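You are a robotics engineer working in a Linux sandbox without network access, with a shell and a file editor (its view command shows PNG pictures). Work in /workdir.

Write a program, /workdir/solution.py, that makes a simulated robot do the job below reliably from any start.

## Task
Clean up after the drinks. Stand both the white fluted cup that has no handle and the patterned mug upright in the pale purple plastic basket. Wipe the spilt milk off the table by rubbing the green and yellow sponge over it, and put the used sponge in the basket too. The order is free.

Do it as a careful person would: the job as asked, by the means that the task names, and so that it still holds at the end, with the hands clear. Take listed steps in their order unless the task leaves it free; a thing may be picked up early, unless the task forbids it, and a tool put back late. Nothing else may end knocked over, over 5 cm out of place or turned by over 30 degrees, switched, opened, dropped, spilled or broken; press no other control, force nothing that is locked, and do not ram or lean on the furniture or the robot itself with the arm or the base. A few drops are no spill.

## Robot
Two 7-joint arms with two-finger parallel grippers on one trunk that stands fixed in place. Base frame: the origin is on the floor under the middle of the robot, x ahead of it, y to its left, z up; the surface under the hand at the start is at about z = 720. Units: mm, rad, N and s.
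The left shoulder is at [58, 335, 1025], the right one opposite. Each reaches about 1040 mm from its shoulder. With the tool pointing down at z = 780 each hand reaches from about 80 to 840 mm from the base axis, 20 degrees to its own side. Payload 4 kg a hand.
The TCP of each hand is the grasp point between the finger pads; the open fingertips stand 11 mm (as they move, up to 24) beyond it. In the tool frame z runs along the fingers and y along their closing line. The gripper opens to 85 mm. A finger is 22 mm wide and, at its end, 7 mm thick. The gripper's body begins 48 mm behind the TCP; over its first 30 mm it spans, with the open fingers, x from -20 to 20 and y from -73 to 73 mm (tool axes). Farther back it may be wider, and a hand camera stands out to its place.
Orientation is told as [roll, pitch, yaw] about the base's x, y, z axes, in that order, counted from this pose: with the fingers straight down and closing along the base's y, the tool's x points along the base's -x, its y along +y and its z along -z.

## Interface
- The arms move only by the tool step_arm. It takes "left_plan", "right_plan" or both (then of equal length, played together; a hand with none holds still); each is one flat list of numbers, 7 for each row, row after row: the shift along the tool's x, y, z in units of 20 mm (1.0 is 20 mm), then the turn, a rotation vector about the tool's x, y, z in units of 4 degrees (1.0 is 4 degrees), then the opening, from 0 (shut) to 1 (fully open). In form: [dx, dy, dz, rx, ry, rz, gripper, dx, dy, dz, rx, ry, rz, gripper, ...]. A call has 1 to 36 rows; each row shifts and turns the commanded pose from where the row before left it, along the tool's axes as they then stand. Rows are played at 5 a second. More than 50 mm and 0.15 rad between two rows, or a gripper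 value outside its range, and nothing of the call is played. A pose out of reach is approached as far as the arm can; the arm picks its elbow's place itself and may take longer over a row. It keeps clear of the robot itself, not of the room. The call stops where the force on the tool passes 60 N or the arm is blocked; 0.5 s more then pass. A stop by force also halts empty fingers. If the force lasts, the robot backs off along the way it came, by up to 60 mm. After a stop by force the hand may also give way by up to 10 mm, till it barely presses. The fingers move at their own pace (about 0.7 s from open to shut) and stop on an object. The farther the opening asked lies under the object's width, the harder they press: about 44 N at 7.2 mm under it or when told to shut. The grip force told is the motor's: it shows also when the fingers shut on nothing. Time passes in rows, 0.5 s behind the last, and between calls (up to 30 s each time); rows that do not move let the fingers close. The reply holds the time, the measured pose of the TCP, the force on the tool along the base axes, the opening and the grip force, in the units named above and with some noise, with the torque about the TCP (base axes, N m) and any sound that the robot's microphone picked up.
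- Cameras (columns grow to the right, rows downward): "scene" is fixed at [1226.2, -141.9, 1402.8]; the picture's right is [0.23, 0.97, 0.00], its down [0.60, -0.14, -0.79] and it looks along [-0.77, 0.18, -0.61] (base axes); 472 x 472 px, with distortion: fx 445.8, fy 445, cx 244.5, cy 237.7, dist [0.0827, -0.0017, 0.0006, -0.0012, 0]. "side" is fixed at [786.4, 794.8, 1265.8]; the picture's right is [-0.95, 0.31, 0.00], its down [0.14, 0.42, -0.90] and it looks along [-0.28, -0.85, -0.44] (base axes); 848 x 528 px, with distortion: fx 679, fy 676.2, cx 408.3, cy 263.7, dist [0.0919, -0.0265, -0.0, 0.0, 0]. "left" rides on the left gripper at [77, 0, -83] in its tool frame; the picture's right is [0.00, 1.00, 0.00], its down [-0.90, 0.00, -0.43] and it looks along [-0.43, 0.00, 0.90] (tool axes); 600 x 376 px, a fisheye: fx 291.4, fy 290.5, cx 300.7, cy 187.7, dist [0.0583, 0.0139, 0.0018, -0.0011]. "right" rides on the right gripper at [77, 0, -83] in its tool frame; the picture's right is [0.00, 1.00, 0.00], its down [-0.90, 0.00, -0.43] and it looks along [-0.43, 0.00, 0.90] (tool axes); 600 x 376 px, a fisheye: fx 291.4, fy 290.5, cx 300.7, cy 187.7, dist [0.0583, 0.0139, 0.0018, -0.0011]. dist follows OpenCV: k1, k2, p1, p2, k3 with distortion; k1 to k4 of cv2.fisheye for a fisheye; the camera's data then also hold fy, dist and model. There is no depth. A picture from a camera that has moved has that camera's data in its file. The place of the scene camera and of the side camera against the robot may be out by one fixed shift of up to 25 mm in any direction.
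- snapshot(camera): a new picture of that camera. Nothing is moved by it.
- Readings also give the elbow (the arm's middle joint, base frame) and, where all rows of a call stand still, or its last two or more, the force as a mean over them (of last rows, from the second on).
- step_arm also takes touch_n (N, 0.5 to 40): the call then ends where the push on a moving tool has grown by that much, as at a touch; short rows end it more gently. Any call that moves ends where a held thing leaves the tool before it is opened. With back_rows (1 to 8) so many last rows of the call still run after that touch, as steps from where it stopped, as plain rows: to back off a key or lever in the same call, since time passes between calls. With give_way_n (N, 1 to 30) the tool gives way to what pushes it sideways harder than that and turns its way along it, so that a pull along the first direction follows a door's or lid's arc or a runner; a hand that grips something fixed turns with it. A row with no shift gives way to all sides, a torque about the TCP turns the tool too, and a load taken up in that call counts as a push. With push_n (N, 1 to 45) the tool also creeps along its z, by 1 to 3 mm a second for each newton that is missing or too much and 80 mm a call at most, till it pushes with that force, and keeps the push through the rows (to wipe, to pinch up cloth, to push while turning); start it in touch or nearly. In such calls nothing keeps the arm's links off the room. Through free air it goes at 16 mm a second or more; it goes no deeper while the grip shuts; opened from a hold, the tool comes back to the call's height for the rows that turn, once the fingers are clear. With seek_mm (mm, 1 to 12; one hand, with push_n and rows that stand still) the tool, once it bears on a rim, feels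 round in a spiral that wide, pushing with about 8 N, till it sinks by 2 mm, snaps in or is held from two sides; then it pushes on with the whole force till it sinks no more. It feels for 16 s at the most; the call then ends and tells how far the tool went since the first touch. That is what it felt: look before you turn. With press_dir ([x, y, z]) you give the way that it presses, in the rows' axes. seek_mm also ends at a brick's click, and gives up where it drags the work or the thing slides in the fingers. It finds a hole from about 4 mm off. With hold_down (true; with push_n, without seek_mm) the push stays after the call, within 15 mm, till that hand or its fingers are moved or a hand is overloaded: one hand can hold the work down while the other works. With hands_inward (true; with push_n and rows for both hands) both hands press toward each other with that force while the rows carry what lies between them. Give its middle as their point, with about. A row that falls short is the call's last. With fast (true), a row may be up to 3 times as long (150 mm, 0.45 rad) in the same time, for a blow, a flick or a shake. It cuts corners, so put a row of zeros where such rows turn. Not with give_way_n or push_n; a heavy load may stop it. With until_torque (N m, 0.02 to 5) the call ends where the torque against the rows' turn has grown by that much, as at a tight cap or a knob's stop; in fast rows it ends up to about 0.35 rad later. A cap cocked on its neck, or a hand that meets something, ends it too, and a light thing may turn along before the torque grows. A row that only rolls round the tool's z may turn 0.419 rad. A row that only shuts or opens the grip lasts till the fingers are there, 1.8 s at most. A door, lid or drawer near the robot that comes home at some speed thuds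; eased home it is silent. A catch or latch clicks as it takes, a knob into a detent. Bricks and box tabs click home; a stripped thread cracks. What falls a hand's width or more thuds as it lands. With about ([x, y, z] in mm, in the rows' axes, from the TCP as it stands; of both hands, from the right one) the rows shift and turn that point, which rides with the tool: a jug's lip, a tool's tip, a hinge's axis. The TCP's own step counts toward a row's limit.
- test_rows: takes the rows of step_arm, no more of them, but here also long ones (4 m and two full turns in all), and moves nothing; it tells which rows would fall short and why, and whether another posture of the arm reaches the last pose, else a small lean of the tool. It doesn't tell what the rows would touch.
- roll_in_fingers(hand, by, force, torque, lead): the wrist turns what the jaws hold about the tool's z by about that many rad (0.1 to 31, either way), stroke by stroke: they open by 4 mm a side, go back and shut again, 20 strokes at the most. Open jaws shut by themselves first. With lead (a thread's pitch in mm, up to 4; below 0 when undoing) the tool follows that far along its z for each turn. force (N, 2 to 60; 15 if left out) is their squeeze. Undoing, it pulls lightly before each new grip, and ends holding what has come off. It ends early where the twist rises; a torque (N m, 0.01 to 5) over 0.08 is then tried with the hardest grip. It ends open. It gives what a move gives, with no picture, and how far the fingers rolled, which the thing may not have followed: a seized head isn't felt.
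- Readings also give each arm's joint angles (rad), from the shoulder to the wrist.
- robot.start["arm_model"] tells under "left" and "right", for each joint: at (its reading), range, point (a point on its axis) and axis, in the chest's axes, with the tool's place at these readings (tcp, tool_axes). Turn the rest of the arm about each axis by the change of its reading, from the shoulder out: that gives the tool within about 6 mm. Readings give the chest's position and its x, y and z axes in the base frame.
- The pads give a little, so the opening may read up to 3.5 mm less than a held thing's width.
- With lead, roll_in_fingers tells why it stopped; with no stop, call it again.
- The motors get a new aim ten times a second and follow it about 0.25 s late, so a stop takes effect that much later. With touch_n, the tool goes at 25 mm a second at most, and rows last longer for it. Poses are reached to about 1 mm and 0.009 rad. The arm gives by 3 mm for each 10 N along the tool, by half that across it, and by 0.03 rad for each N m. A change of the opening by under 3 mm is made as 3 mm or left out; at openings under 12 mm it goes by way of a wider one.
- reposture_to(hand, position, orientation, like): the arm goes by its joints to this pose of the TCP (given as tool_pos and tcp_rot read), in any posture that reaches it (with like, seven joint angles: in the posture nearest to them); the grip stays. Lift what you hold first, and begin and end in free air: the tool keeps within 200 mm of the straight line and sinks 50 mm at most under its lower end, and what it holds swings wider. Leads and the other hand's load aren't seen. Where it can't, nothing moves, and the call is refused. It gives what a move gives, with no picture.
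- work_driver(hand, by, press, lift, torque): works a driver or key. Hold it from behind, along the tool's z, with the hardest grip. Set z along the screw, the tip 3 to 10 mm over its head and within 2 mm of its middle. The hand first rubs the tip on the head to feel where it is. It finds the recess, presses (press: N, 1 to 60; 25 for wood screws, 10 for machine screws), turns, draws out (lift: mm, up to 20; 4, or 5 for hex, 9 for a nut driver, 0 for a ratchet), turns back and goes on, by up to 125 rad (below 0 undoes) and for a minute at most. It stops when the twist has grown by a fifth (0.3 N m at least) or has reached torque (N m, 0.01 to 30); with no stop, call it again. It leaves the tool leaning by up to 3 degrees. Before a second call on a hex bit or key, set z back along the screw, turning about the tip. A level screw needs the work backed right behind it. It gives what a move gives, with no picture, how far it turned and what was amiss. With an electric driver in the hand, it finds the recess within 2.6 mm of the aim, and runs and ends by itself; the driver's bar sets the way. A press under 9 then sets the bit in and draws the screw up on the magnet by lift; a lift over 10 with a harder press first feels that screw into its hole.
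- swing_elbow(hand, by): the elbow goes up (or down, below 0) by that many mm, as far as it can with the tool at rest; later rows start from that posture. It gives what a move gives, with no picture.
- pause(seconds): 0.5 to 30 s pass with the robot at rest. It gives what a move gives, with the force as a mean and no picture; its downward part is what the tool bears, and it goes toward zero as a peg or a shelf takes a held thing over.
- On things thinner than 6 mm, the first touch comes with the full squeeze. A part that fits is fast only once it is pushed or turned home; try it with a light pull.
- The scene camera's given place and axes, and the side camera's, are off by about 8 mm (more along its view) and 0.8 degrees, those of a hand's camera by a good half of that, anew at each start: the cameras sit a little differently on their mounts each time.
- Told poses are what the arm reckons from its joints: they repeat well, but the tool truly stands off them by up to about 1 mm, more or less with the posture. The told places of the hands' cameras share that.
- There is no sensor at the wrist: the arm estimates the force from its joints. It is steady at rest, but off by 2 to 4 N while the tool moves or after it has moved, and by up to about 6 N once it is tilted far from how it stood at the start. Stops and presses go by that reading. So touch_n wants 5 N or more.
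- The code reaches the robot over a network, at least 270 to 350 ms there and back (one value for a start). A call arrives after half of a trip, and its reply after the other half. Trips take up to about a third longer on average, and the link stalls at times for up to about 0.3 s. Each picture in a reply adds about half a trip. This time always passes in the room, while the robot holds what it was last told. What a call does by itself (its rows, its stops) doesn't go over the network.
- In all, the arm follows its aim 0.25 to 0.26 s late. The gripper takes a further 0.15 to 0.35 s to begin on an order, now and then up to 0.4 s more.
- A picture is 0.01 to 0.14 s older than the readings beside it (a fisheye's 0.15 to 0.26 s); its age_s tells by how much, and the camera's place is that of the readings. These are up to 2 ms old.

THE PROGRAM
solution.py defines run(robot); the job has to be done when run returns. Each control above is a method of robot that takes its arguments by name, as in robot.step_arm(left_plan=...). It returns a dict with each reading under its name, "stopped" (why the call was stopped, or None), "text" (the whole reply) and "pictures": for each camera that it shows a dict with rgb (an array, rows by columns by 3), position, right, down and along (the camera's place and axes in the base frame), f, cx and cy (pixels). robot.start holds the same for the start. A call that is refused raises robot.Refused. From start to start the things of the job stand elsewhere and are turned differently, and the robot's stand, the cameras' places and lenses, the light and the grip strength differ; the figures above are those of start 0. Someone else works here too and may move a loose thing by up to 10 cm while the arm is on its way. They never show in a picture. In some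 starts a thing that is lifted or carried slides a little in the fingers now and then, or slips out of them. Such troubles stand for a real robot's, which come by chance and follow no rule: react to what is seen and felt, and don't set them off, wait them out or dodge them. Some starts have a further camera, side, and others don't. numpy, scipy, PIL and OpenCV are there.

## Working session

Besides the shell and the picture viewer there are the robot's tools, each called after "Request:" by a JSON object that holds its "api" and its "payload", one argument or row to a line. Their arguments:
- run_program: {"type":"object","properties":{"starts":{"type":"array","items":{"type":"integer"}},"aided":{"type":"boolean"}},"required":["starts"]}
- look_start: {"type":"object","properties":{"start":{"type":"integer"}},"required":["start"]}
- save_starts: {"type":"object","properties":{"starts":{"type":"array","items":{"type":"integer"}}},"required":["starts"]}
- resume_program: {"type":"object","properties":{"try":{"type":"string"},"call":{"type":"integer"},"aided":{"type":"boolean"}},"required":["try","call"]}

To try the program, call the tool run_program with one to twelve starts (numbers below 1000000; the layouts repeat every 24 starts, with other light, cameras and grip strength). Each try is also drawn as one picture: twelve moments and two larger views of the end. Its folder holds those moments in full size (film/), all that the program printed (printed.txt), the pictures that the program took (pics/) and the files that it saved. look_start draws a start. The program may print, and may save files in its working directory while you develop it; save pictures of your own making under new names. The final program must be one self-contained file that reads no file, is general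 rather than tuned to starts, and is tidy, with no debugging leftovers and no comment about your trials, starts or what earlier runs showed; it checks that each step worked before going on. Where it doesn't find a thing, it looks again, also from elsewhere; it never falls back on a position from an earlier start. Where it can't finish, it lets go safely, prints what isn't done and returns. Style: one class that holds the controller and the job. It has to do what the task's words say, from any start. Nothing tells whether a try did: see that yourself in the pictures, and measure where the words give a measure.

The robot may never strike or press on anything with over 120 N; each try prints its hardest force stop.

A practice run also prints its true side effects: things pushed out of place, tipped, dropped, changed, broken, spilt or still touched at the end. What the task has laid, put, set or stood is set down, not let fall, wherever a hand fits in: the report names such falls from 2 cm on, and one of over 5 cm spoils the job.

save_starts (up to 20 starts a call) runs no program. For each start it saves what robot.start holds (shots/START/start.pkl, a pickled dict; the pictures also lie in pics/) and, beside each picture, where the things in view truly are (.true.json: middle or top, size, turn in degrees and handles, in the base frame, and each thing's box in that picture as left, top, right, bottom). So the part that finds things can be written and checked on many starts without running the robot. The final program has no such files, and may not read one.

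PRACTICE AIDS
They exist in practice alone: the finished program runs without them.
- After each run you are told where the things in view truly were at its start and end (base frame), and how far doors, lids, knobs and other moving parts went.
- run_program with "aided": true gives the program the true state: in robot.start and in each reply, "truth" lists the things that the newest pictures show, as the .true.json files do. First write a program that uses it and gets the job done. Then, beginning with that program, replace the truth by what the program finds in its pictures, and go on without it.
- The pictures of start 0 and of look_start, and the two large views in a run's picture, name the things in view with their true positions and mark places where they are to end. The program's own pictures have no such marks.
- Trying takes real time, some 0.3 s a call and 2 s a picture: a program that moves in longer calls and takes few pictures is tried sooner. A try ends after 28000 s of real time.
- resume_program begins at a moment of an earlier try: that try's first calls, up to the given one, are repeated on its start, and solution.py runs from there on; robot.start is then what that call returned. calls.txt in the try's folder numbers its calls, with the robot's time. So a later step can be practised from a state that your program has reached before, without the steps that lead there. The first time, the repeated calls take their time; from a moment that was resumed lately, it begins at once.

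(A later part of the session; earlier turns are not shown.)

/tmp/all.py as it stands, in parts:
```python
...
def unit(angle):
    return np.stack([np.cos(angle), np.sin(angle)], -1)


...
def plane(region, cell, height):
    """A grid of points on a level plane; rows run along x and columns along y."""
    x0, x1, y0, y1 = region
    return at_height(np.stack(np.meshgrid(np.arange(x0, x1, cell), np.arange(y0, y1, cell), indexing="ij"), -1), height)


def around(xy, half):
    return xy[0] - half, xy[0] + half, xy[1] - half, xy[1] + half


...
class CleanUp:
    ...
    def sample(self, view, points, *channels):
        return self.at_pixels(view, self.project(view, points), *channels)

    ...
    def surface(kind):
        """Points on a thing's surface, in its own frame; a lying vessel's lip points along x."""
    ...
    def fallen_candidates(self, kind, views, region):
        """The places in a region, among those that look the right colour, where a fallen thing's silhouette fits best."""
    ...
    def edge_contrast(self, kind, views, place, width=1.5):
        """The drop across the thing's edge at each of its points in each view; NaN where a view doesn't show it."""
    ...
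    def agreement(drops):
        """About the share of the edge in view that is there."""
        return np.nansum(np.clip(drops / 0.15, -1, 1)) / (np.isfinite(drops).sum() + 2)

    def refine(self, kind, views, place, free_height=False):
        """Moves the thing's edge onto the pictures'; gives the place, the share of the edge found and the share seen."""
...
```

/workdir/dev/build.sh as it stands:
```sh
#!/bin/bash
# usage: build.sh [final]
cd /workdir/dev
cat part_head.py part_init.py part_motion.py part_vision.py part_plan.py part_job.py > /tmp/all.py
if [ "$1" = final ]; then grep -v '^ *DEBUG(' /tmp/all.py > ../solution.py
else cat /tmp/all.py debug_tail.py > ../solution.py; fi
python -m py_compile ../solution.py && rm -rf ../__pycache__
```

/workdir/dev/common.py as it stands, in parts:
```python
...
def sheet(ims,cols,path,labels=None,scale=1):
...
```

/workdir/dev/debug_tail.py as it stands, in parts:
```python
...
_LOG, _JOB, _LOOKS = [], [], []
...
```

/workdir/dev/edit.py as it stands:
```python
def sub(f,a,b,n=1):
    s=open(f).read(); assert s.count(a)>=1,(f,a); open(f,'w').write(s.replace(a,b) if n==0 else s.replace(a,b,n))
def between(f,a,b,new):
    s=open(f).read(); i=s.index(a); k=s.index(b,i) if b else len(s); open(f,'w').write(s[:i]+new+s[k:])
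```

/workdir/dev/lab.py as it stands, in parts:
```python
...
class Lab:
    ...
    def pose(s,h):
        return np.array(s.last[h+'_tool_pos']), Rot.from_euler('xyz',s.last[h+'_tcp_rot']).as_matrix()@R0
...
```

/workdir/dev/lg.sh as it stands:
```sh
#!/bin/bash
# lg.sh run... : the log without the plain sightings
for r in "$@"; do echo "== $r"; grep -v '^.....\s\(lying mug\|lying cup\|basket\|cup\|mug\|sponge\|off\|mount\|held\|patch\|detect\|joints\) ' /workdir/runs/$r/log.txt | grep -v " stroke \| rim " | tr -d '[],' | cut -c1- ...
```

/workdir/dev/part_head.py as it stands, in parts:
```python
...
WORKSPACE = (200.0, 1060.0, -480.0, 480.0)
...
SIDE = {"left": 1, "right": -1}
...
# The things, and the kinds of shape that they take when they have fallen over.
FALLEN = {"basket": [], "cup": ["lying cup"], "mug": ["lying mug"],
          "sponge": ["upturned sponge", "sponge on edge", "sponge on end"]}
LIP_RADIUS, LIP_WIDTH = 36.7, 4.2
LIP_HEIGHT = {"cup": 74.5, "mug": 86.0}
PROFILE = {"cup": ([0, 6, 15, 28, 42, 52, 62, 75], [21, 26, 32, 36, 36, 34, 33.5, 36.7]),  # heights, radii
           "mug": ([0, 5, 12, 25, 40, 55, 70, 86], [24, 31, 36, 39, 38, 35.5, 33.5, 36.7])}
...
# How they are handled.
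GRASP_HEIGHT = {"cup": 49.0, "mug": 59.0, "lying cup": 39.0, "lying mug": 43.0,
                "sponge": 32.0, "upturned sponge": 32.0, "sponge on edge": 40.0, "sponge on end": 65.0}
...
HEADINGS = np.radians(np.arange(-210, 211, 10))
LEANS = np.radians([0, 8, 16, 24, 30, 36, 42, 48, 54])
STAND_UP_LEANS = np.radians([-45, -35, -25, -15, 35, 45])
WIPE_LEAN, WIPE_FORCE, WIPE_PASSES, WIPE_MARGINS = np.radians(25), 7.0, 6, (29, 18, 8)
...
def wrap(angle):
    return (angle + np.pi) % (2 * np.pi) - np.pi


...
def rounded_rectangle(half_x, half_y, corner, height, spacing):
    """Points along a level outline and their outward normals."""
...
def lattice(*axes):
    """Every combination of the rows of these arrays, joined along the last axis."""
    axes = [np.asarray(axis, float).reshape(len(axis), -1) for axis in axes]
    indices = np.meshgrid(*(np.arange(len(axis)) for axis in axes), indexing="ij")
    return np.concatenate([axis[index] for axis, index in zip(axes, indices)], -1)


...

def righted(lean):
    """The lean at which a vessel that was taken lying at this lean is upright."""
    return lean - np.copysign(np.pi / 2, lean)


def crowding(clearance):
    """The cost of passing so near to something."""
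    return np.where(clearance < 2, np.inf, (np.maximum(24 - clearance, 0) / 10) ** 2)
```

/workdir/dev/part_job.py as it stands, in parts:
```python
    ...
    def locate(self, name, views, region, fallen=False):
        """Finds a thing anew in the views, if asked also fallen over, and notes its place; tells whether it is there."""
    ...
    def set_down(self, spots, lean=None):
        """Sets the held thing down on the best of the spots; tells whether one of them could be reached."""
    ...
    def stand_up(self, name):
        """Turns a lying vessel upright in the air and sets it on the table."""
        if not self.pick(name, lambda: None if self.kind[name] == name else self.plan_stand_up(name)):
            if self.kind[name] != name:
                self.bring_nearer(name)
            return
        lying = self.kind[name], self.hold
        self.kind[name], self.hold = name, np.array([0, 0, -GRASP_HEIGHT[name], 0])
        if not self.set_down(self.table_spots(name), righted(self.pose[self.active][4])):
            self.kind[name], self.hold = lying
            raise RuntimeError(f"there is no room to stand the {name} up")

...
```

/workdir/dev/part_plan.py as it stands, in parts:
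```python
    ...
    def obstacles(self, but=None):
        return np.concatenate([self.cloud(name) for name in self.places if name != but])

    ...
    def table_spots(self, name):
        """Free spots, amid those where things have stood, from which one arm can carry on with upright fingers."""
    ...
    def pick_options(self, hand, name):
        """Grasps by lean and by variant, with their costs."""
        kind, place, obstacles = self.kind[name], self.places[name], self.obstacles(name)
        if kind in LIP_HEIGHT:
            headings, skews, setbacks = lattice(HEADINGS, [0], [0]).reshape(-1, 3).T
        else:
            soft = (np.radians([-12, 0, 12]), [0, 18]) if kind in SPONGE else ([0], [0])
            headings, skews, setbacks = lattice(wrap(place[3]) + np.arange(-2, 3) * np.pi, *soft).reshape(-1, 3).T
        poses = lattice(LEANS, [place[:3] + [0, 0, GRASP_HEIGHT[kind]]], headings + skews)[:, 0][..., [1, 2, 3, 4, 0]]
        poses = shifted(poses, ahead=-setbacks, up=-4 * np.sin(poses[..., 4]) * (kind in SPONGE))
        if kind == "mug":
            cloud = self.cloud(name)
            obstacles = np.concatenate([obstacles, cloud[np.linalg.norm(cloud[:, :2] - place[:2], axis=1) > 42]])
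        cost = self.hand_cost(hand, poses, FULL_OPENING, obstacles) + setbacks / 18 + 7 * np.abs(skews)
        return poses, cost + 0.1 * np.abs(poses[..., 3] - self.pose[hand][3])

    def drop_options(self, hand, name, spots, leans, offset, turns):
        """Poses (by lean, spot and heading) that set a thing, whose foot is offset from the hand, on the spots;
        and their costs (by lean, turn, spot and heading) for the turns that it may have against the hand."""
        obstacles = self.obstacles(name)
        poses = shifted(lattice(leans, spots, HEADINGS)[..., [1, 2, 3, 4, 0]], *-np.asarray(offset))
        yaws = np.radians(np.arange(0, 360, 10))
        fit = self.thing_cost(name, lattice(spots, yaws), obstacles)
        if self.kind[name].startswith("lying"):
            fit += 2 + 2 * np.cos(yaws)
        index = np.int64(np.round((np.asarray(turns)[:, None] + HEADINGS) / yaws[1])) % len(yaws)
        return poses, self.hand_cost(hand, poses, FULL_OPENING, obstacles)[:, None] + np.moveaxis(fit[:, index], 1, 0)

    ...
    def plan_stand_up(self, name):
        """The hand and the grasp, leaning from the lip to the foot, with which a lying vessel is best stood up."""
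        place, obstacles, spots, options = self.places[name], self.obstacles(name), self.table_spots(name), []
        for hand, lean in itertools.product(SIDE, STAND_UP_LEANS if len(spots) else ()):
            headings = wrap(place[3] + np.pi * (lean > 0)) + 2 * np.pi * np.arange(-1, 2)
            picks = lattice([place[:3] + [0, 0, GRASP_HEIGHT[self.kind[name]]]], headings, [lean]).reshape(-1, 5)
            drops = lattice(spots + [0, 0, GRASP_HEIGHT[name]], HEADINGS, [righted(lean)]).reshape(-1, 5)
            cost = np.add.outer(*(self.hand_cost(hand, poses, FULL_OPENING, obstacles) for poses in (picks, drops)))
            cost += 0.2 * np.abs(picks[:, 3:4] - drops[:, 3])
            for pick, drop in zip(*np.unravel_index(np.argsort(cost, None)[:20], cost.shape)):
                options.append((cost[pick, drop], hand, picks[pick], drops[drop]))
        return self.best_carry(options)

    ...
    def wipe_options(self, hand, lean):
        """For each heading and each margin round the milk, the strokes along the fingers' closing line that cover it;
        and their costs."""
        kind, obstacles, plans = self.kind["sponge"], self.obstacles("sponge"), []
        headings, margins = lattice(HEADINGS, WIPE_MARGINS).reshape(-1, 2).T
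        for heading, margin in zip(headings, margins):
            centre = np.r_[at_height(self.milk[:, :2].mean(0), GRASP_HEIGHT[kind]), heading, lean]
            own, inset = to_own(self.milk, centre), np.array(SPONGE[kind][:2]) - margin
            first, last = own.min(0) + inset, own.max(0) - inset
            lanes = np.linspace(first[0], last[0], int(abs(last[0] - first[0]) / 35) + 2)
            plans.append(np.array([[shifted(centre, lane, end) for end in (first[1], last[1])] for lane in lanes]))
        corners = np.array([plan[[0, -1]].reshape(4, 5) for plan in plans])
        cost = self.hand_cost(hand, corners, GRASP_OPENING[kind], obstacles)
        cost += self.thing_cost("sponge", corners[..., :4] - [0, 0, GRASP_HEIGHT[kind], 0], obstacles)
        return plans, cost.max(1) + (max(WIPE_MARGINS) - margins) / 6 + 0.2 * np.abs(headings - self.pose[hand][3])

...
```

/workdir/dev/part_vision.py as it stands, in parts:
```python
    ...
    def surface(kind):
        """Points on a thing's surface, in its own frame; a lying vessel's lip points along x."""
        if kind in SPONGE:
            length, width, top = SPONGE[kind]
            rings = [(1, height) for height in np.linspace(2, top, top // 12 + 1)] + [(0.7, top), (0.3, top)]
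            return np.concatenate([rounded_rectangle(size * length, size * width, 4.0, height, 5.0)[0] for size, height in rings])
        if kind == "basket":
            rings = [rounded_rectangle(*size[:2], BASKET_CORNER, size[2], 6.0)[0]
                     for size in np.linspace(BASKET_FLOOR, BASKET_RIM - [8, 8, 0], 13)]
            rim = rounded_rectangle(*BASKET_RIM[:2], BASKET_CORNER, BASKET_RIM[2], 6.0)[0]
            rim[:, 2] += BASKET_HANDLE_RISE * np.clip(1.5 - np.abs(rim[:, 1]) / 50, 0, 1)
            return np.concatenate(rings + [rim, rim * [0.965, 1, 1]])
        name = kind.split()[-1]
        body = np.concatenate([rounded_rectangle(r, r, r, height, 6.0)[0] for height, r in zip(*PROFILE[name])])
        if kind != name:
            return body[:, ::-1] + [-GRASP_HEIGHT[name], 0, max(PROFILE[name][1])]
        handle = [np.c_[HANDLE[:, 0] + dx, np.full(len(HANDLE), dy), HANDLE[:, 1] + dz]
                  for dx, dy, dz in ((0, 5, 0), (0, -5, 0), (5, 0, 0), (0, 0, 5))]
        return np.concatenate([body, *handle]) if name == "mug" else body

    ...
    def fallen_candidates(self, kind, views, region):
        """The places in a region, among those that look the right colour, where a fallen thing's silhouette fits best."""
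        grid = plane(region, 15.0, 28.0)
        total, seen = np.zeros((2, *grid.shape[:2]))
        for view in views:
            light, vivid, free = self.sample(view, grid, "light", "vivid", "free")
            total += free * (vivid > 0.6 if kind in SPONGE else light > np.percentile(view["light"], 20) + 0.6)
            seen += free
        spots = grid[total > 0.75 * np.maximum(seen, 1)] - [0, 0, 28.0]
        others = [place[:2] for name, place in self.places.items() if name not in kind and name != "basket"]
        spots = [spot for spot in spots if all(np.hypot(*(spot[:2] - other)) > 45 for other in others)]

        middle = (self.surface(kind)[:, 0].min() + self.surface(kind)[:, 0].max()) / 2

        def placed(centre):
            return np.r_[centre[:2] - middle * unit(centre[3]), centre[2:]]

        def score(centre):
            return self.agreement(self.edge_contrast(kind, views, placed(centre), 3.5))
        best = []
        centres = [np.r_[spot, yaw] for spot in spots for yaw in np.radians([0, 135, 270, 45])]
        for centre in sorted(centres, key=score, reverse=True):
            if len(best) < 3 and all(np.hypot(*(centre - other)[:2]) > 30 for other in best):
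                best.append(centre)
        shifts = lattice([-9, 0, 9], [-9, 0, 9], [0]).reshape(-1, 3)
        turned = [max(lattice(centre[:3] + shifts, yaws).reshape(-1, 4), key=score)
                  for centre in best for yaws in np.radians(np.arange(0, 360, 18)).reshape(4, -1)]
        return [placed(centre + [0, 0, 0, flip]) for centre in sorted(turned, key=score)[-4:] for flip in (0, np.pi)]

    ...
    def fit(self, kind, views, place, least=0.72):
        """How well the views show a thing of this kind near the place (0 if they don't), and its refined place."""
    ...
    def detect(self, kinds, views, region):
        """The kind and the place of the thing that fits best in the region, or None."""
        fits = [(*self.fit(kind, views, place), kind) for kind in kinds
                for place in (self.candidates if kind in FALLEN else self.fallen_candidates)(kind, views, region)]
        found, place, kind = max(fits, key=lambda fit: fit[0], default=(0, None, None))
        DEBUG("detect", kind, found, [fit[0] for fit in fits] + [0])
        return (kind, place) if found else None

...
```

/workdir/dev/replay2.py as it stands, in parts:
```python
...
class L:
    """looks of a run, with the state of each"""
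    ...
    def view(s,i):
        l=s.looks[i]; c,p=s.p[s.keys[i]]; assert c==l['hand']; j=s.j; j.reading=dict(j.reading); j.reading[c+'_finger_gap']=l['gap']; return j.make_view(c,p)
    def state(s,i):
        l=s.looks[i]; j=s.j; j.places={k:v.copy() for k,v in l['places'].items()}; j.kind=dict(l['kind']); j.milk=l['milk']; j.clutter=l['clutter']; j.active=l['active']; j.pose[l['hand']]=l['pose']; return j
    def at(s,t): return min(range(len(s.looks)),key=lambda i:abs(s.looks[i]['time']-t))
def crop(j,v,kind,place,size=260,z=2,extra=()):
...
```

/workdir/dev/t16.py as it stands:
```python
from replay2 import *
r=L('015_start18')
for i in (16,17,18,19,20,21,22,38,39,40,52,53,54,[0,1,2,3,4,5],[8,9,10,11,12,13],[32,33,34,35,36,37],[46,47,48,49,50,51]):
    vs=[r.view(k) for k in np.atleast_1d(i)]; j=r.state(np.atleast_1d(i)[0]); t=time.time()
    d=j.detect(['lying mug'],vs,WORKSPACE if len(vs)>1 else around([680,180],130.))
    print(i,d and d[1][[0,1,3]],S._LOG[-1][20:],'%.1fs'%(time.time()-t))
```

Request:
{"api": "run_program", "payload": {
  "starts": [6,21,15]
}}

```text
start 6: the program ran to its end; ended at 387 s after 157 calls; force stops 0; side effects: fluted cup tipped; picture: runs/019_start6/film.png
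truly, at the start (base frame, mm): white fluted cup middle [699.0, 119.0, 757.0], turned 62.0 degrees; plastic basket top [385.0, -201.0, 723.0], turned 85.0 degrees; patterned mug middle [705.0, -304.0, 763.0], turned 89.0 degrees; sponge middle [556.0, 218.0, 736.0]; plastic basket middle [385.0, -201.0, 771.0], turned 85.0 degrees; large paper tissue middle [361.0, -202.0, 725.0], its own corners [[315.0, -259.0, 727.0], [401.0, -263.0, 726.0], [407.0, -145.0, 725.0], [320.0, -141.0, 724.0]], 100% lying open; tiny off-white bottle cap middle [565.0, 300.0, 764.0], turned 90.0 degrees; small paper tissue middle [317.0, -207.0, 724.0], its own corners [[283.0, -249.0, 725.0], [348.0, -250.0, 724.0], [350.0, -165.0, 724.0], [285.0, -163.0, 724.0]], 100% lying open; zip bag middle [340.0, -175.0, 726.0], its own corners [[258.0, -257.0, 727.0], [409.0, -269.0, 726.0], [422.0, -98.0, 724.0], [271.0, -87.0, 725.0]], 100% lying open; drinking glass middle [330.0, 350.0, 772.0], turned 90.0 degrees; tiny off-white bottle middle [565.0, 300.0, 744.0], turned 90.0 degrees
truly, at the end (base frame, mm): white fluted cup middle [701.0, 103.0, 760.0], turned 49.0 degrees; plastic basket top [385.0, -201.0, 723.0], turned 85.0 degrees; patterned mug middle [456.0, -243.0, 766.0], turned 78.0 degrees; sponge middle [335.0, -174.0, 742.0]; plastic basket middle [385.0, -201.0, 771.0], turned 85.0 degrees; small pink-lidded box lid middle [390.0, 520.0, 761.0], turned 62.0 degrees; black mesh pen cup middle [285.0, 660.0, 769.0], turned 90.0 degrees; small pink-lidded box middle [390.0, 520.0, 741.0], turned 62.0 degrees; small blue stapler arm middle [395.0, 660.0, 741.0], turned to -0.0 degrees (shut 0.0, open 13.0); drinking glass middle [330.0, 350.0, 772.0], turned 90.0 degrees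; small blue stapler middle [395.0, 660.0, 730.0], turned 125.0 degrees; sugar box lid middle [285.0, 820.0, 786.0], turned 98.0 degrees; small purple bottle cap middle [655.0, 590.0, 786.0], turned 90.0 degrees; steel kettle middle [580.0, 772.0, 831.0], turned 90.0 degrees; sugar box middle [285.0, 820.0, 754.0], turned 98.0 degrees
truly, parts that move: steel stapler arm turns from 0 (shut) to 13 (open) degrees: -0 at the start, -0 to -0 on the way, -0 at the end; table cutlery drawer slides from 0 (shut) to 280 (open) mm: 0 at the start, 0 to 0 on the way, 0 at the end; small blue stapler arm turns from 0 (shut) to 13 (open) degrees: -0 at the start, -0 to -0 on the way, -0 at the end
Trouble: forced drop
Can't see: cup
Trouble: forced drop
Can't see: cup
Can't see: cup
Can't see: cup
Can't see: cup
Not done: cup

start 21: the program ran to its end; ended at 383 s after 161 calls; force stops 0; side effects: none; picture: runs/019_start21/film.png
truly, at the start (base frame, mm): white fluted cup middle [576.0, -50.0, 757.0], turned 17.0 degrees; plastic basket top [800.0, 202.0, 723.0], turned 77.0 degrees; patterned mug middle [369.0, 50.0, 763.0], turned -179.0 degrees; sponge middle [497.0, -207.0, 736.0]; plastic basket middle [800.0, 202.0, 771.0], turned 77.0 degrees; steel stapler arm middle [572.0, -319.0, 728.0], turned to -0.0 degrees (shut 0.0, open 13.0); steel stapler middle [586.0, -326.0, 729.0], turned -115.0 degrees; tiny off-white bottle cap middle [685.0, -300.0, 764.0], turned -90.0 degrees; tiny off-white bottle middle [685.0, -300.0, 744.0], turned -90.0 degrees
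truly, at the end (base frame, mm): white fluted cup middle [883.0, 236.0, 760.0], turned 17.0 degrees; plastic basket top [800.0, 202.0, 723.0], turned 77.0 degrees; patterned mug middle [848.0, 150.0, 766.0], turned 121.0 degrees; sponge middle [752.0, 211.0, 743.0]; plastic basket middle [800.0, 202.0, 771.0], turned 77.0 degrees; small purple bottle cap middle [595.0, -590.0, 786.0], turned -90.0 degrees; small purple bottle middle [595.0, -590.0, 755.0], turned -90.0 degrees; kettle lid middle [671.0, -752.0, 923.0], turned to -0.0 degrees (shut 0.0, open 85.0)
truly, parts that move: steel stapler arm turns from 0 (shut) to 13 (open) degrees: -0 at the start, -0 to -0 on the way, -0 at the end; kettle lid turns from 0 (shut) to 85 (open) degrees: -0 at the start, -0 to -0 on the way, -0 at the end
Trouble: stopped in row 3 (left hand): the arm was blocked; the commanded pose is now the measured one
Trouble: the arm fell short of its aim
Done.

start 15: the program ran to its end; ended at 414 s after 158 calls; force stops 0; side effects: none; picture: runs/019_start15/film.png
truly, at the start (base frame, mm): white fluted cup middle [429.0, 145.0, 757.0], turned 168.0 degrees; plastic basket top [372.0, -174.0, 723.0], turned 90.0 degrees; patterned mug middle [631.0, -163.0, 763.0], turned 78.0 degrees; sponge middle [856.0, 130.0, 736.0]; plastic basket middle [372.0, -174.0, 771.0], turned 90.0 degrees; tiny off-white bottle cap middle [565.0, 350.0, 764.0], turned 90.0 degrees; large paper tissue middle [348.0, -178.0, 725.0], its own corners [[307.0, -238.0, 727.0], [394.0, -235.0, 726.0], [389.0, -117.0, 725.0], [303.0, -120.0, 724.0]], 100% lying open; zip bag middle [325.0, -152.0, 726.0], its own corners [[250.0, -241.0, 727.0], [401.0, -240.0, 726.0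], [401.0, -69.0, 724.0], [249.0, -70.0, 725.0]], 100% lying open; small paper tissue middle [305.0, -185.0, 724.0], its own corners [[274.0, -230.0, 725.0], [339.0, -227.0, 724.0], [335.0, -141.0, 724.0], [270.0, -144.0, 724.0]], 100% lying open; drinking glass middle [330.0, 400.0, 772.0], turned 90.0 degrees; tiny off-white bottle middle [565.0, 350.0, 744.0], turned 90.0 degrees
truly, at the end (base frame, mm): white fluted cup middle [443.0, -225.0, 760.0], turned 149.0 degrees; plastic basket top [372.0, -174.0, 723.0], turned 90.0 degrees; patterned mug middle [431.0, -114.0, 766.0], turned 147.0 degrees; sponge middle [318.0, -193.0, 743.0]; plastic basket middle [372.0, -174.0, 771.0], turned 90.0 degrees; small pink-lidded box lid middle [390.0, 570.0, 761.0], turned 62.0 degrees; drinking glass middle [330.0, 400.0, 772.0], turned 90.0 degrees; small pink-lidded box middle [390.0, 570.0, 741.0], turned 62.0 degrees; black mesh pen cup middle [285.0, 710.0, 769.0], turned 90.0 degrees; small blue stapler arm middle [395.0, 710.0, 741.0], turned to -0.0 degrees (shut 0.0, open 13.0); kettle lid middle [579.0, 802.0, 923.0], turned to -0.0 degrees (shut 0.0, open 85.0); small blue stapler middle [395.0, 710.0, 730.0], turned 125.0 degrees; tiny off-white bottle cap middle [565.0, 350.0, 764.0], turned 90.0 degrees; sugar box lid middle [285.0, 870.0, 786.0], turned 98.0 degrees
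truly, parts that move: steel stapler arm turns from 0 (shut) to 13 (open) degrees: -0 at the start, -0 to -0 on the way, -0 at the end; small blue stapler arm turns from 0 (shut) to 13 (open) degrees: -0 at the start, -0 to -0 on the way, -0 at the end; kettle lid turns from 0 (shut) to 85 (open) degrees: -0 at the start, -0 to -0 on the way, -0 at the end
Trouble: forced drop
Trouble: the arm fell short of its aim
Done.
```

```bash
cd /workdir/dev; sed -i 's/| tr -d/| grep -v " stroke \\| rim " | tr -d/' lg.sh; W=90 ./lg.sh 019_start6 019_start21 019_start15
```

```text
== 019_start6
 11.6 survey 551.0 51.7 720.5 981
 11.6 pick cup left 698.8 118.9 769.0 -60.0 8.0
 32.9 gripped 71.2 36.8
 44.5 TROUBLE forced drop
 59.5 survey 551.0 51.7 720.5 2277
 59.5 pick mug right 705.3 -320.4 779.0 -60.0 8.0
 75.7 pick mug right 774.1 -286.5 779.0 -50.0 16.0
 88.7 gripped 75.2 36.4
 90.7 drop mug right 450.6 -257.4 782.0 -60.0 16.0
101.2 touch 0.56 75.2 0.3 -0.1 -1.9
105.2 pick sponge left 555.2 216.2 752.0 85.5 0.0
123.9 gripped 29.2 13.2
135.7 TROUBLE forced drop
153.0 survey 551.4 52.4 720.5 509
153.0 pick sponge left 553.1 164.2 752.0 84.8 0.0
177.6 gripped 29.2 12.6
179.7 wipe 587.2 7.8 752.0 517.6 96.0 752.0 80.0 0.0 4 0.02
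216.3 change inf
216.3 wipe 587.2 7.8 752.0 517.6 96.0 752.0 80.0 0.2 4 0.0
254.0 change 2456.0
254.0 wipe 587.2 7.8 752.0 517.6 96.0 752.0 80.0 0.4 4 0.0
291.7 change 0.0
291.7 drop sponge left 332.1 -176.3 760.0 70.0 0.0
301.0 touch 13.0 28.8 -0.5 -0.1 -0.1
318.1 survey 551.4 52.4 720.5 2104
337.5 survey 551.4 52.4 720.5 2092
356.9 survey 551.4 52.4 720.5 607
377.1 survey 551.4 52.4 720.5 2310
== 019_start21
 12.3 survey 699.2 -52.1 720.5 1259
 12.3 pick cup left 576.2 -50.4 769.0 30.0 36.0
 34.0 gripped 72.0 30.1
 40.4 TROUBLE stopped in row 3 (left hand): the arm was blocked; the commanded pose is now
 61.5 survey 698.9 -52.7 720.5 1043
 61.5 pick lying cup left 558.7 -67.4 759.0 29.9 45.0
 85.2 gripped 72.0 29.7
 87.3 drop cup left 500.0 -30.0 769.0 40.0 -45.0
 98.9 touch 0.71 72.0 -1.6 1.9 2.1
102.8 pick cup left 497.5 -32.1 769.0 40.0 36.0
116.8 gripped 72.0 29.7
118.9 drop cup left 880.1 235.6 772.0 30.0 36.0
134.1 touch 0.64 72.0 0.9 -1.6 0.0
137.4 pick mug left 385.9 49.9 779.0 30.0 24.0
151.7 gripped 74.5 29.6
153.8 drop mug left 856.8 136.3 782.0 -30.0 24.0
170.5 touch 1.42 74.5 -0.4 -1.2 0.8
174.2 pick sponge left 497.3 -207.2 750.9 -118.0 16.0
190.2 gripped 30.8 11.9
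196.1 TROUBLE the arm fell short of its aim
196.1 drop sponge left 530.0 -60.0 750.9 -120.0 -13.6
204.2 touch 16.2 30.5 -0.2 1.2 3.2
223.4 survey 698.8 -52.6 720.5 316
223.4 pick sponge left 537.3 -45.9 750.9 60.3 16.0
241.6 gripped 30.8 12.5
243.7 wipe 653.0 -79.2 752.0 749.9 -25.3 752.0 -30.0 16.0 3 1.25
280.9 change inf
280.9 wipe 653.0 -79.2 752.0 749.9 -25.3 752.0 -30.0 16.0 3 0.93
317.5 change 8264.0
317.5 wipe 653.0 -79.2 752.0 749.9 -25.3 752.0 -30.0 16.0 3 0.93
352.8 change 0.0
352.8 drop sponge left 746.9 214.4 758.9 -30.0 16.0
362.4 touch 5.33 30.5 1.0 -1.1 3.0
378.3 survey 698.8 -52.6 720.5 1155
== 019_start15
 12.4 survey 552.9 101.9 720.5 904
 12.4 pick cup left 430.8 145.3 769.0 60.0 8.0
 34.7 gripped 71.1 25.1
 46.7 TROUBLE forced drop
 65.9 survey 553.1 102.3 720.5 353
 65.9 pick lying cup left 428.0 122.2 759.0 -116.9 -45.0
 91.2 gripped 72.6 24.8
 93.2 drop cup left 620.0 0.0 769.0 -120.0 45.0
105.0 touch -0.49 72.6 1.0 2.5 -0.1
108.4 pick cup left 618.5 -2.6 769.0 -60.0 8.0
122.1 gripped 70.7 25.0
124.2 drop cup left 442.9 -225.3 772.0 -60.0 8.0
134.5 touch 0.11 70.7 0.9 -0.5 -1.3
137.9 pick mug right 628.2 -179.4 779.0 50.0 0.0
158.8 gripped 73.7 25.3
161.6 drop mug right 442.9 -123.3 782.0 120.0 0.0
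172.1 touch 2.62 73.7 0.3 -1.5 -0.8
175.7 pick sponge left 857.6 129.5 750.4 -23.9 24.0
198.3 gripped 30.0 13.5
203.6 TROUBLE the arm fell short of its aim
203.6 drop sponge left 650.0 -90.0 750.4 -20.0 18.3
213.3 touch 5.74 30.0 -1.1 -1.2 2.1
233.6 survey 553.1 102.3 720.5 200
233.6 pick sponge left 649.3 -87.2 751.4 -20.4 8.0
253.9 gripped 29.6 12.5
256.0 wipe 508.7 61.9 752.0 596.4 139.1 752.0 -20.0 8.0 3 0.25
296.6 change inf
296.6 wipe 508.7 61.9 752.0 596.4 139.1 752.0 -20.0 8.0 3 0.25
337.3 change 324.0
337.3 wipe 508.7 61.9 752.0 596.4 139.1 752.0 -20.0 7.7 3 0.21
377.8 change 88.0
377.8 drop sponge left 318.2 -194.5 759.4 -20.0 8.0
389.3 touch 10.2 29.3 0.2 0.4 3.1
408.3 survey 553.1 102.3 720.5 1014
```

```bash
cd /workdir/dev; grep "detect.*cup\|detect None" ../runs/019_start6/log.txt | head -6 | cut -c1-100; cat > t17.py <<'E'
from replay2 import *
r=L('019_start6'); ims=[];lab=[]; P=np.array([701,103,720,0.])
n=len(r.looks)
for i in range(n-6,n):
    j=r.state(i); v=r.view(i); c=crop(j,v,'cup',P,300,2.5)
    if c is not None: ims.append(c); lab.append(str(i))
sheet(ims,6,'a.png',lab,1)
E
python t17.py
```

```text
 11.6 detect cup 1.0 [1.0, 0.0, 0.0, 0.0]
 59.5 detect cup 0.0 [0.0, 0.0, 0.0, 0.0]
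 59.5 detect lying cup 0.0 [0.0, 0.0, 0.0, 0.0, 0.0, 0.0, 0.0, 0.0, 0.0]
153.0 detect cup 0.0 [0.0, 0.0, 0.0, 0.0]
153.0 detect lying cup 0.0 [0.0, 0.0, 0.0, 0.0, 0.0, 0.0, 0.0, 0.0, 0.0]
318.1 detect cup 0.0 [0.0, 0.0, 0.0, 0.0]
```

View /workdir/dev/a.png

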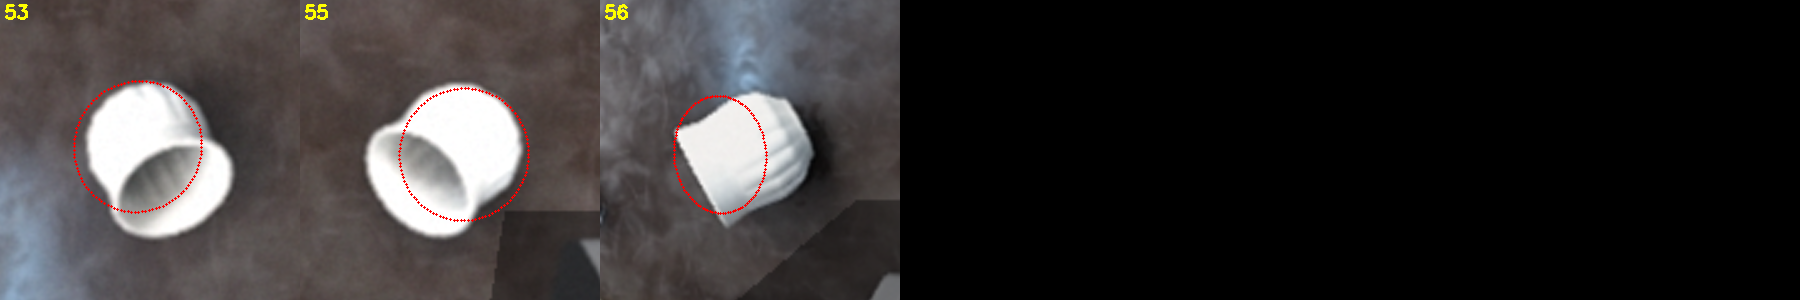

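```bash
cd /workdir/dev; grep -n 'lying\|righted\|STAND_UP' part_*.py | cut -c1-150; python - <<'E'
from edit import *
between('part_head.py','FALLEN = {','LIP_RADIUS','''LYING = {f"{name} lying at {tilt} degrees": (name, np.radians(tilt)) for name in ("cup", "mug") for tilt in (0, 14, 28, 42)}
FALLEN = {"basket": [], **{name: [kind for kind in LYING if name in kind] for name in ("cup", "mug")},
          "sponge": ["upturned sponge", "sponge on edge", "sponge on end"]}
''')
between('part_head.py','GRASP_HEIGHT = {','GRASP_OPENING','''GRASP_HEIGHT = {"cup": 49.0, "mug": 59.0, "sponge": 32.0, "upturned sponge": 32.0, "sponge on edge": 40.0, "sponge on end": 65.0}
GRASP_HEIGHT |= {kind: 3 + max((GRASP_HEIGHT[name] - height) * np.sin(tilt) + radius * np.cos(tilt)
                               for height, radius in zip(*PROFILE[name])) for kind, (name, tilt) in LYING.items()}
''')
sub('part_head.py','STAND_UP_LEANS = np.radians([-45, -35, -25, -15, 35, 45])','STAND_UP_LEANS = np.radians([-45, -35, -25, -15, -5, 5])')
between('part_head.py','def righted(lean)','def crowding','''def righted(kind, lean, turn):
    """The lean at which a lying vessel is upright that was taken at this lean, turned by 0 or pi against the hand."""
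    return lean + np.copysign(np.pi / 2 - LYING[kind][1], np.cos(turn))


''')
between('part_vision.py','        name = kind.split()[-1]','        handle = [','''        name, tilt = LYING.get(kind, (kind, None))
        body = np.concatenate([rounded_rectangle(r, r, r, height, 6.0)[0] for height, r in zip(*PROFILE[name])])
        if kind in LYING:
            body = Rotation.from_euler("y", np.pi / 2 - tilt).apply(body - [0, 0, GRASP_HEIGHT[name]])
            return body - [0, 0, body[:, 2].min()]
''')
sub('part_plan.py','if self.kind[name].startswith("lying"):','if self.kind[name] in LYING:')
sub('part_job.py','if self.kind[name].startswith("lying"):','if self.kind[name] in LYING:')
between('part_plan.py','        place, obstacles, spots, options = self.places[name], self.obstacles(name), self.table_spots(name), []','            cost = np.add.outer','''        kind, place, obstacles = self.kind[name], self.places[name], self.obstacles(name)
        spots, options = self.table_spots(name), []
        for hand, turn, lean in itertools.product(SIDE, (0, np.pi), STAND_UP_LEANS if len(spots) else ()):
            headings, lean = wrap(place[3] + turn) + 2 * np.pi * np.arange(-1, 2), lean * np.cos(turn)
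            picks = lattice([place[:3] + [0, 0, GRASP_HEIGHT[kind]]], headings, [lean]).reshape(-1, 5)
            drops = lattice(spots + [0, 0, GRASP_HEIGHT[name]], HEADINGS, [righted(kind, lean, turn)]).reshape(-1, 5)
''')
between('part_job.py','        lying = self.kind[name], self.hold','            raise RuntimeError(f"there is no room to stand','''        kind, hold = self.kind[name], self.hold
        self.kind[name], self.hold = name, np.array([0, 0, -GRASP_HEIGHT[name], 0])
        if not self.set_down(self.table_spots(name), righted(kind, self.pose[self.active][4], hold[3])):
            self.kind[name], self.hold = kind, hold
''')
E
./build.sh; cat > t18.py <<'E'
from replay2 import *
for run,name,t in (('019_start6','cup',59.5),('019_start21','cup',61.5),('019_start15','cup',65.9),('015_start18','mug',133.8),('016_start18','mug',215.9)):
    r=L(run); i=r.at(t); vs=[r.view(k) for k in range(i-5,i+1)]; j=r.state(i); t0=time.time(); o=[]
    for n in ('basket','cup','mug','sponge'):
        if n!=name: j.kind[n]=n; j.locate(n,vs,WORKSPACE)
    for kind in FALLEN[name]:
        d=j.detect([kind],vs,WORKSPACE); o.append(S._LOG[-1].split('[')[0][-6:]+(str(d[1][[0,1,3]].round(1)) if d else ''))
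    print(run,*o,'%.0fs'%(time.time()-t0))
print({k:round(v) for k,v in GRASP_HEIGHT.items() if k in LYING}.values())
E
python t18.py
```

```text
part_head.py:32:FALLEN = {"basket": [], "cup": ["lying cup"], "mug": ["lying mug"],
part_head.py:46:GRASP_HEIGHT = {"cup": 49.0, "mug": 59.0, "lying cup": 39.0, "lying mug": 43.0,
part_head.py:52:STAND_UP_LEANS = np.radians([-45, -35, -25, -15, 35, 45])
part_head.py:147:def righted(lean):
part_head.py:148:    """The lean at which a vessel that was taken lying at this lean is upright."""
part_job.py:195:        """Turns a lying vessel upright in the air and sets it on the table."""
part_job.py:200:        lying = self.kind[name], self.hold
part_job.py:202:        if not self.set_down(self.table_spots(name), righted(self.pose[self.active][4])):
part_job.py:203:            self.kind[name], self.hold = lying
part_job.py:210:            if self.kind[name].startswith("lying"):
part_plan.py:96:        if self.kind[name].startswith("lying"):
part_plan.py:124:        """The hand and the grasp, leaning from the lip to the foot, with which a lying vessel is best stood up."""
part_plan.py:126:        for hand, lean in itertools.product(SIDE, STAND_UP_LEANS if len(spots) else ()):
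part_plan.py:129:            drops = lattice(spots + [0, 0, GRASP_HEIGHT[name]], HEADINGS, [righted(lean)]).reshape(-1, 5)
part_vision.py:135:        """Points on a thing's surface, in its own frame; a lying vessel's lip points along x."""
019_start6 s 0.0  s 0.0  s 0.0  s 0.0  27s
019_start21 s 0.0  s 0.0  s 0.0  s 0.0  33s
019_start15 s 0.0  s 0.0  s 0.0  s 0.0  29s
015_start18  0.92 [723.5 274.5   5.9]  0.77 [723.  271.7   5.8] s 0.0  s 0.0  34s
016_start18 s 0.0  s 0.0  s 0.0  s 0.0  46s
dict_values([40, 43, 47, 51, 42, 49, 57, 62])
```

```bash
cd /workdir/dev; cat > t18.py <<'E'
from replay2 import *
for run,name,t in (('019_start6','cup',59.5),('019_start21','cup',61.5),('019_start15','cup',65.9),('015_start18','mug',133.8),('016_start18','mug',215.9)):
    r=L(run); i=max(k for k in range(len(r.looks)) if r.looks[k]['time']<t-0.05); vs=[r.view(k) for k in range(i-5,i+1)]; j=r.state(i); t0=time.time(); o=[]
    for n in ('basket','cup','mug','sponge'):
        if n!=name: j.kind[n]=n; j.locate(n,vs,WORKSPACE)
    c=j.fallen_candidates(FALLEN[name][1],vs,WORKSPACE)
    for kind in FALLEN[name]:
        p,f,s=max((j.refine(kind,vs,p) for p in c),key=lambda x:x[1]); o.append('%.2f %s'%(f,p[[0,1,3]].round(1)))
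    print(run,[r.looks[k]['time'] for k in (i-5,i)],*o,'%.0fs'%(time.time()-t0))
E
python t18.py; grep "detect lying" ../runs/019_start21/log.txt ../runs/019_start15/log.txt ../runs/016_start18/log.txt | cut -c8-120
```

```text
019_start6 [23.8, 56.0] 0.56 [ 394.2 -338.3    8.6] 0.58 [ 398.2 -345.6    1.3] 0.51 [ 412.2 -365.5    5.1] 0.49 [ 412.8 -356.9    5.4] 16s
019_start21 [24.4, 57.8] 0.39 [ 442.8 -387.1    4.9] 0.43 [ 441.6 -390.3    4.9] 0.42 [ 440.7 -390.     5. ] 0.42 [ 442.5 -384.2    4.9] 21s
019_start15 [25.0, 61.4] 0.53 [ 322.8 -112.8    7.9] 0.48 [ 325.5 -105.9    1.6] 0.54 [ 326.6 -116.6    1.3] 0.40 [ 344.7 -315.9    3.4] 13s
015_start18 [389.8, 129.6] 0.92 [723.5 274.5   5.9] 0.77 [722.7 271.8   5.8] 0.71 [720.1 274.    5.8] 0.60 [717.2 277.    5.9] 13s
016_start18 [178.5, 212.3] 0.57 [358.5 427.3   8.5] 0.67 [358.  422.2   8.5] 0.80 [372.5 422.3   1.7] 0.79 [372.4 416.6   1.7] 15s
/019_start21/log.txt: 61.5 detect lying cup 0.93 [0.0, 0.0, 0.0, 0.0, 0.0, 0.92, 0.93, 0.0, 0.0]
/019_start15/log.txt: 65.9 detect lying cup 0.99 [0.81, 0.99, 0.98, 0.0, 0.8, 0.99, 0.98, 0.79, 0.0]
/016_start18/log.txt:132.1 detect lying mug 0.95 [0.73, 0.95, 0.0, 0.72, 0.0, 0.0, 0.95, 0.0, 0.0]
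/016_start18/log.txt:215.9 detect lying mug 0.93 [0.0, 0.0, 0.0, 0.0, 0.0, 0.93, 0.93, 0.0, 0.0]
```

```bash
cd /workdir/dev; sed -i "s/i=max(k for k in range(len(r.looks)) if r.looks\[k\]\['time'\]<t-0.05)/i=max(k for k in range(len(r.looks)-1) if r.looks[k]['time']<t+0.1)/" t18.py; python t18.py
```

```text
019_start6 [51.3, 59.5] 0.49 [557.   59.4   5.4] 0.49 [561.5  55.8   5.3] 0.47 [554.4  64.6   5.4] 0.41 [553.8  65.6   5.5] 14s
019_start21 [52.3, 61.5] 0.93 [558.8 -67.3   3.7] 0.82 [562.5 -66.1   3.7] 0.66 [565.1 -66.9   3.9] 0.63 [565.7 -65.5   3.8] 14s
019_start15 [56.6, 65.9] 0.99 [428.  122.3   4.2] 0.83 [429.5 124.    4.3] 0.77 [430.4 122.4   4.4] 0.75 [432.1 124.5   4.4] 12s
015_start18 [124.2, 133.8] 0.93 [723.6 274.6   5.9] 0.76 [723.7 272.9   5.8] 0.67 [720.  274.    5.8] 0.59 [718.4 276.6   5.9] 15s
016_start18 [207.7, 215.9] 0.93 [677.5 173.    3.7] 0.73 [677.1 173.6   3.6] 0.65 [678.8 174.7   3.6] 0.60 [684.5 176.7   3.7] 12s
```

```bash
cd /workdir/dev; cat > t19.py <<'E'
from replay2 import *
r=L('019_start6'); t=59.5; i=max(k for k in range(len(r.looks)-1) if r.looks[k]['time']<t+0.1); vs=[r.view(k) for k in range(i-5,i+1)]; j=r.state(i)
print(j.places)
for kind in FALLEN['cup']:
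    p,f,s=max((j.refine(kind,vs,np.array([701,103,720,a])) for a in np.arange(0,6.2,.5)),key=lambda x:x[1]); print(kind,p,f,s,j.agreement(j.edge_contrast(kind,vs,p,3.5)))
grid = plane(around([701,103],45), 15.0, 28.0); total, seen = np.zeros((2, *grid.shape[:2]))
for view in vs:
    light, free = j.sample(view, grid, "light", "free"); total += free*(light > np.percentile(view["light"], 20) + 0.6); seen+=free
print(total,seen)
E
python t19.py
```

```text
{'basket': array([ 385.37, -200.46,  720.  ,   -0.09]), 'mug': array([ 705.52, -320.07,  720.  ,    1.52]), 'sponge': array([555.09, 217.19, 720.  ,   1.49])}
cup lying at 0 degrees [697.06 114.59 720.     1.94] 0.6789530053993181 2.85 0.8541917688706342
cup lying at 14 degrees [696.82 113.52 720.     2.  ] 0.7991694960483285 2.8333333333333335 0.9300788430606618
cup lying at 28 degrees [695.99 110.34 720.     2.16] 0.9736263877467105 2.8166666666666664 0.9856787687222633
cup lying at 42 degrees [696.06 110.   720.     2.18] 0.918605759564568 2.8 0.9882352941176471
[[0. 0. 0. 1. 1. 1.]
 [0. 1. 3. 3. 3. 3.]
 [1. 3. 3. 3. 3. 3.]
 [2. 3. 3. 1. 1. 3.]
 [2. 3. 3. 3. 2. 3.]
 [0. 2. 3. 3. 3. 2.]] [[2. 2. 2. 2. 2. 3.]
 [3. 3. 3. 3. 3. 3.]
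 [3. 3. 3. 3. 3. 3.]
 [3. 3. 3. 3. 3. 3.]
 [3. 3. 3. 3. 3. 3.]
 [3. 3. 3. 3. 3. 3.]]
```

```bash
cd /workdir/dev; python - <<'E'
from edit import *
between('part_vision.py','        fits = [(*self.fit(kind, views, place), kind) for kind in kinds','        found, place, kind = max(','''        search = functools.cache(lambda kind: (self.candidates if kind in FALLEN else self.fallen_candidates)(kind, views, region))
        fits = [(*self.fit(kind, views, place), kind) for kind in kinds for place in search(kinds[1] if kind in LYING else kind)]
''')
sub('part_vision.py','''        def score(centre):
            return self.agreement(self.edge_contrast(kind, views, placed(centre), 3.5))''','''        def score(centre, width=3.5):
            return self.agreement(self.edge_contrast(kind, views, placed(centre), width))''')
sub('part_vision.py','''sorted(centres, key=score, reverse=True):
            if len(best) < 3 and''','''sorted(centres, key=lambda centre: -score(centre, 7.0)):
            if len(best) < 5 and''')
E
./build.sh; python t18.py; python t16.py 2>&1 | tail -1; sed -i "s/j.detect(\['lying mug'\]/j.detect(FALLEN['mug']/" t16.py; python t16.py | cut -c1-62
```

```text
019_start6 [51.3, 59.5] 0.48 [555.9  58.7   5.4] 0.49 [561.5  55.7   5.3] 0.48 [554.6  63.3   5.4] 0.39 [555.8  63.4   8.4] 11s
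019_start21 [52.3, 61.5] 0.93 [558.8 -67.3   3.7] 0.82 [562.5 -66.1   3.7] 0.66 [565.1 -66.9   3.9] 0.63 [565.7 -65.5   3.8] 12s
019_start15 [56.6, 65.9] 0.99 [428.  122.3   4.2] 0.83 [429.5 124.    4.3] 0.77 [430.4 122.4   4.4] 0.75 [432.1 124.5   4.4] 13s
015_start18 [124.2, 133.8] 0.93 [723.6 274.6   5.9] 0.76 [723.7 272.9   5.8] 0.67 [720.  274.    5.8] 0.59 [718.4 276.6   5.9] 16s
016_start18 [207.7, 215.9] 0.93 [677.5 173.    3.7] 0.73 [677.1 173.6   3.6] 0.65 [678.8 174.7   3.6] 0.60 [684.5 176.7   3.7] 14s
KeyError: 'lying mug'
16 [681.56 180.79   3.88] ng at 14 degrees 0.88 [0.0, 0.0, 0.0
17 None ng at 0 degrees 0.0 [0.0, 0.0, 0.0, 0.0, 0.0, 0.0, 0.0
18 None ng at 0 degrees 0.0 [0.0, 0.0, 0.0, 0.0, 0.0, 0.0, 0.0
19 [679.31 180.2    3.85] ng at 0 degrees 0.88 [0.0, 0.0, 0.75
20 [679.6  179.26   3.8 ] ng at 14 degrees 0.92 [0.0, 0.0, 0.0
21 [679.63 179.68   3.86] ng at 0 degrees 0.91 [0.0, 0.0, 0.0,
22 [679.24 179.22   3.87] ng at 0 degrees 0.87 [0.0, 0.0, 0.0,
38 None ng at 0 degrees 0.0 [0.0, 0.0, 0.0, 0.0, 0.0, 0.0, 0.0
39 None ng at 0 degrees 0.0 [0.0, 0.0, 0.0, 0.0, 0.0, 0.0, 0.0
40 [679.02 179.23   3.85] ng at 0 degrees 0.92 [0.0, 0.0, 0.0,
52 [682.11 180.11   3.83] ng at 14 degrees 0.76 [0.0, 0.0, 0.0
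53 [680.07 178.12   3.84] ng at 0 degrees 0.91 [0.0, 0.0, 0.0,
54 [678.83 179.89   3.86] ng at 0 degrees 0.94 [0.0, 0.0, 0.0,
[0, 1, 2, 3, 4, 5] [723.54 274.43   5.87] ng at 0 degrees 0.93
[8, 9, 10, 11, 12, 13] [754.1  268.27   5.89] ng at 0 degrees 
[32, 33, 34, 35, 36, 37] [679.18 178.64   3.84] ng at 0 degree
[46, 47, 48, 49, 50, 51] [679.47 178.63   3.85] ng at 0 degree
```

```bash
cd /workdir/dev; cat >> t19.py <<'E'
kind=FALLEN['cup'][1]; middle=(j.surface(kind)[:,0].min()+j.surface(kind)[:,0].max())/2
def sc(c,w): return j.agreement(j.edge_contrast(kind,vs,np.r_[c[:2]-middle*unit(c[3]),c[2:]],w))
for cen in ((695,105),(710,105),(695,90),(560,52),(545,60)): print(cen,[round(float(sc(np.array([*cen,720,a]),7.)),2) for a in np.radians([0,135,270,45])])
for p in j.fallen_candidates(kind,vs,WORKSPACE): print(p)
E
python t19.py | tail -13
```

```text
(695, 105) [0.75, 0.88, 0.85, 0.84]
(710, 105) [0.32, 0.92, 0.61, 0.34]
(695, 90) [0.3, 0.4, 0.09, 0.3]
(560, 52) [0.57, 0.62, 0.62, 0.54]
(545, 60) [0.55, 0.5, 0.63, 0.56]
[823.81 461.86 720.     0.31]
[806.19 456.14 720.     3.46]
[832.81 456.14 720.     5.97]
[815.19 461.86 720.     9.11]
[559.44  52.51 720.     5.34]
[548.56  67.49 720.     8.48]
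[545.19  66.14 720.     3.46]
[562.81  71.86 720.     6.6 ]
```

```bash
cd /workdir/dev; cat >> t19.py <<'E'
grid = plane(WORKSPACE, 15.0, 28.0); total, seen = np.zeros((2, *grid.shape[:2]))
for view in vs:
    light, free = j.sample(view, grid, "light", "free"); total += free*(light > np.percentile(view["light"], 20) + 0.6); seen+=free
spots=grid[total > 0.75 * np.maximum(seen, 1)] - [0, 0, 28.0]
o=sorted(((round(float(sc(np.r_[s,a],7.)),2),*s[:2].tolist()) for s in spots for a in np.radians([0,135,270,45])),reverse=True); print(len(spots),o[:8])
print(j.clutter.shape, j.places.keys())
E
python t19.py | tail -2; sed -n '/def fallen_candidates/,/def edge_pixels/p' part_vision.py
```

```text
490 [(0.63, 815.0, 450.0), (0.63, 815.0, 435.0), (0.63, 545.0, 60.0), (0.61, 800.0, 435.0), (0.61, 560.0, 60.0), (0.61, 335.0, -150.0), (0.6, 830.0, 450.0), (0.6, 830.0, 435.0)]
(981, 3) dict_keys(['basket', 'mug', 'sponge'])
    def fallen_candidates(self, kind, views, region):
        """The places in a region, among those that look the right colour, where a fallen thing's silhouette fits best."""
        grid = plane(region, 15.0, 28.0)
        total, seen = np.zeros((2, *grid.shape[:2]))
        for view in views:
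            light, vivid, free = self.sample(view, grid, "light", "vivid", "free")
            total += free * (vivid > 0.6 if kind in SPONGE else light > np.percentile(view["light"], 20) + 0.6)
            seen += free
        spots = grid[total > 0.75 * np.maximum(seen, 1)] - [0, 0, 28.0]
        others = [place[:2] for name, place in self.places.items() if name not in kind and name != "basket"]
        spots = [spot for spot in spots if all(np.hypot(*(spot[:2] - other)) > 45 for other in others)]

        middle = (self.surface(kind)[:, 0].min() + self.surface(kind)[:, 0].max()) / 2

        def placed(centre):
            return np.r_[centre[:2] - middle * unit(centre[3]), centre[2:]]

        def score(centre, width=3.5):
            return self.agreement(self.edge_contrast(kind, views, placed(centre), width))
        best = []
        centres = [np.r_[spot, yaw] for spot in spots for yaw in np.radians([0, 135, 270, 45])]
        for centre in sorted(centres, key=lambda centre: -score(centre, 7.0)):
            if len(best) < 5 and all(np.hypot(*(centre - other)[:2]) > 30 for other in best):
                best.append(centre)
        shifts = lattice([-9, 0, 9], [-9, 0, 9], [0]).reshape(-1, 3)
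        turned = [max(lattice(centre[:3] + shifts, yaws).reshape(-1, 4), key=score)
                  for centre in best for yaws in np.radians(np.arange(0, 360, 18)).reshape(4, -1)]
        return [placed(centre + [0, 0, 0, flip]) for centre in sorted(turned, key=score)[-4:] for flip in (0, np.pi)]

    def edge_pixels(self, kind, view, place, width):
```

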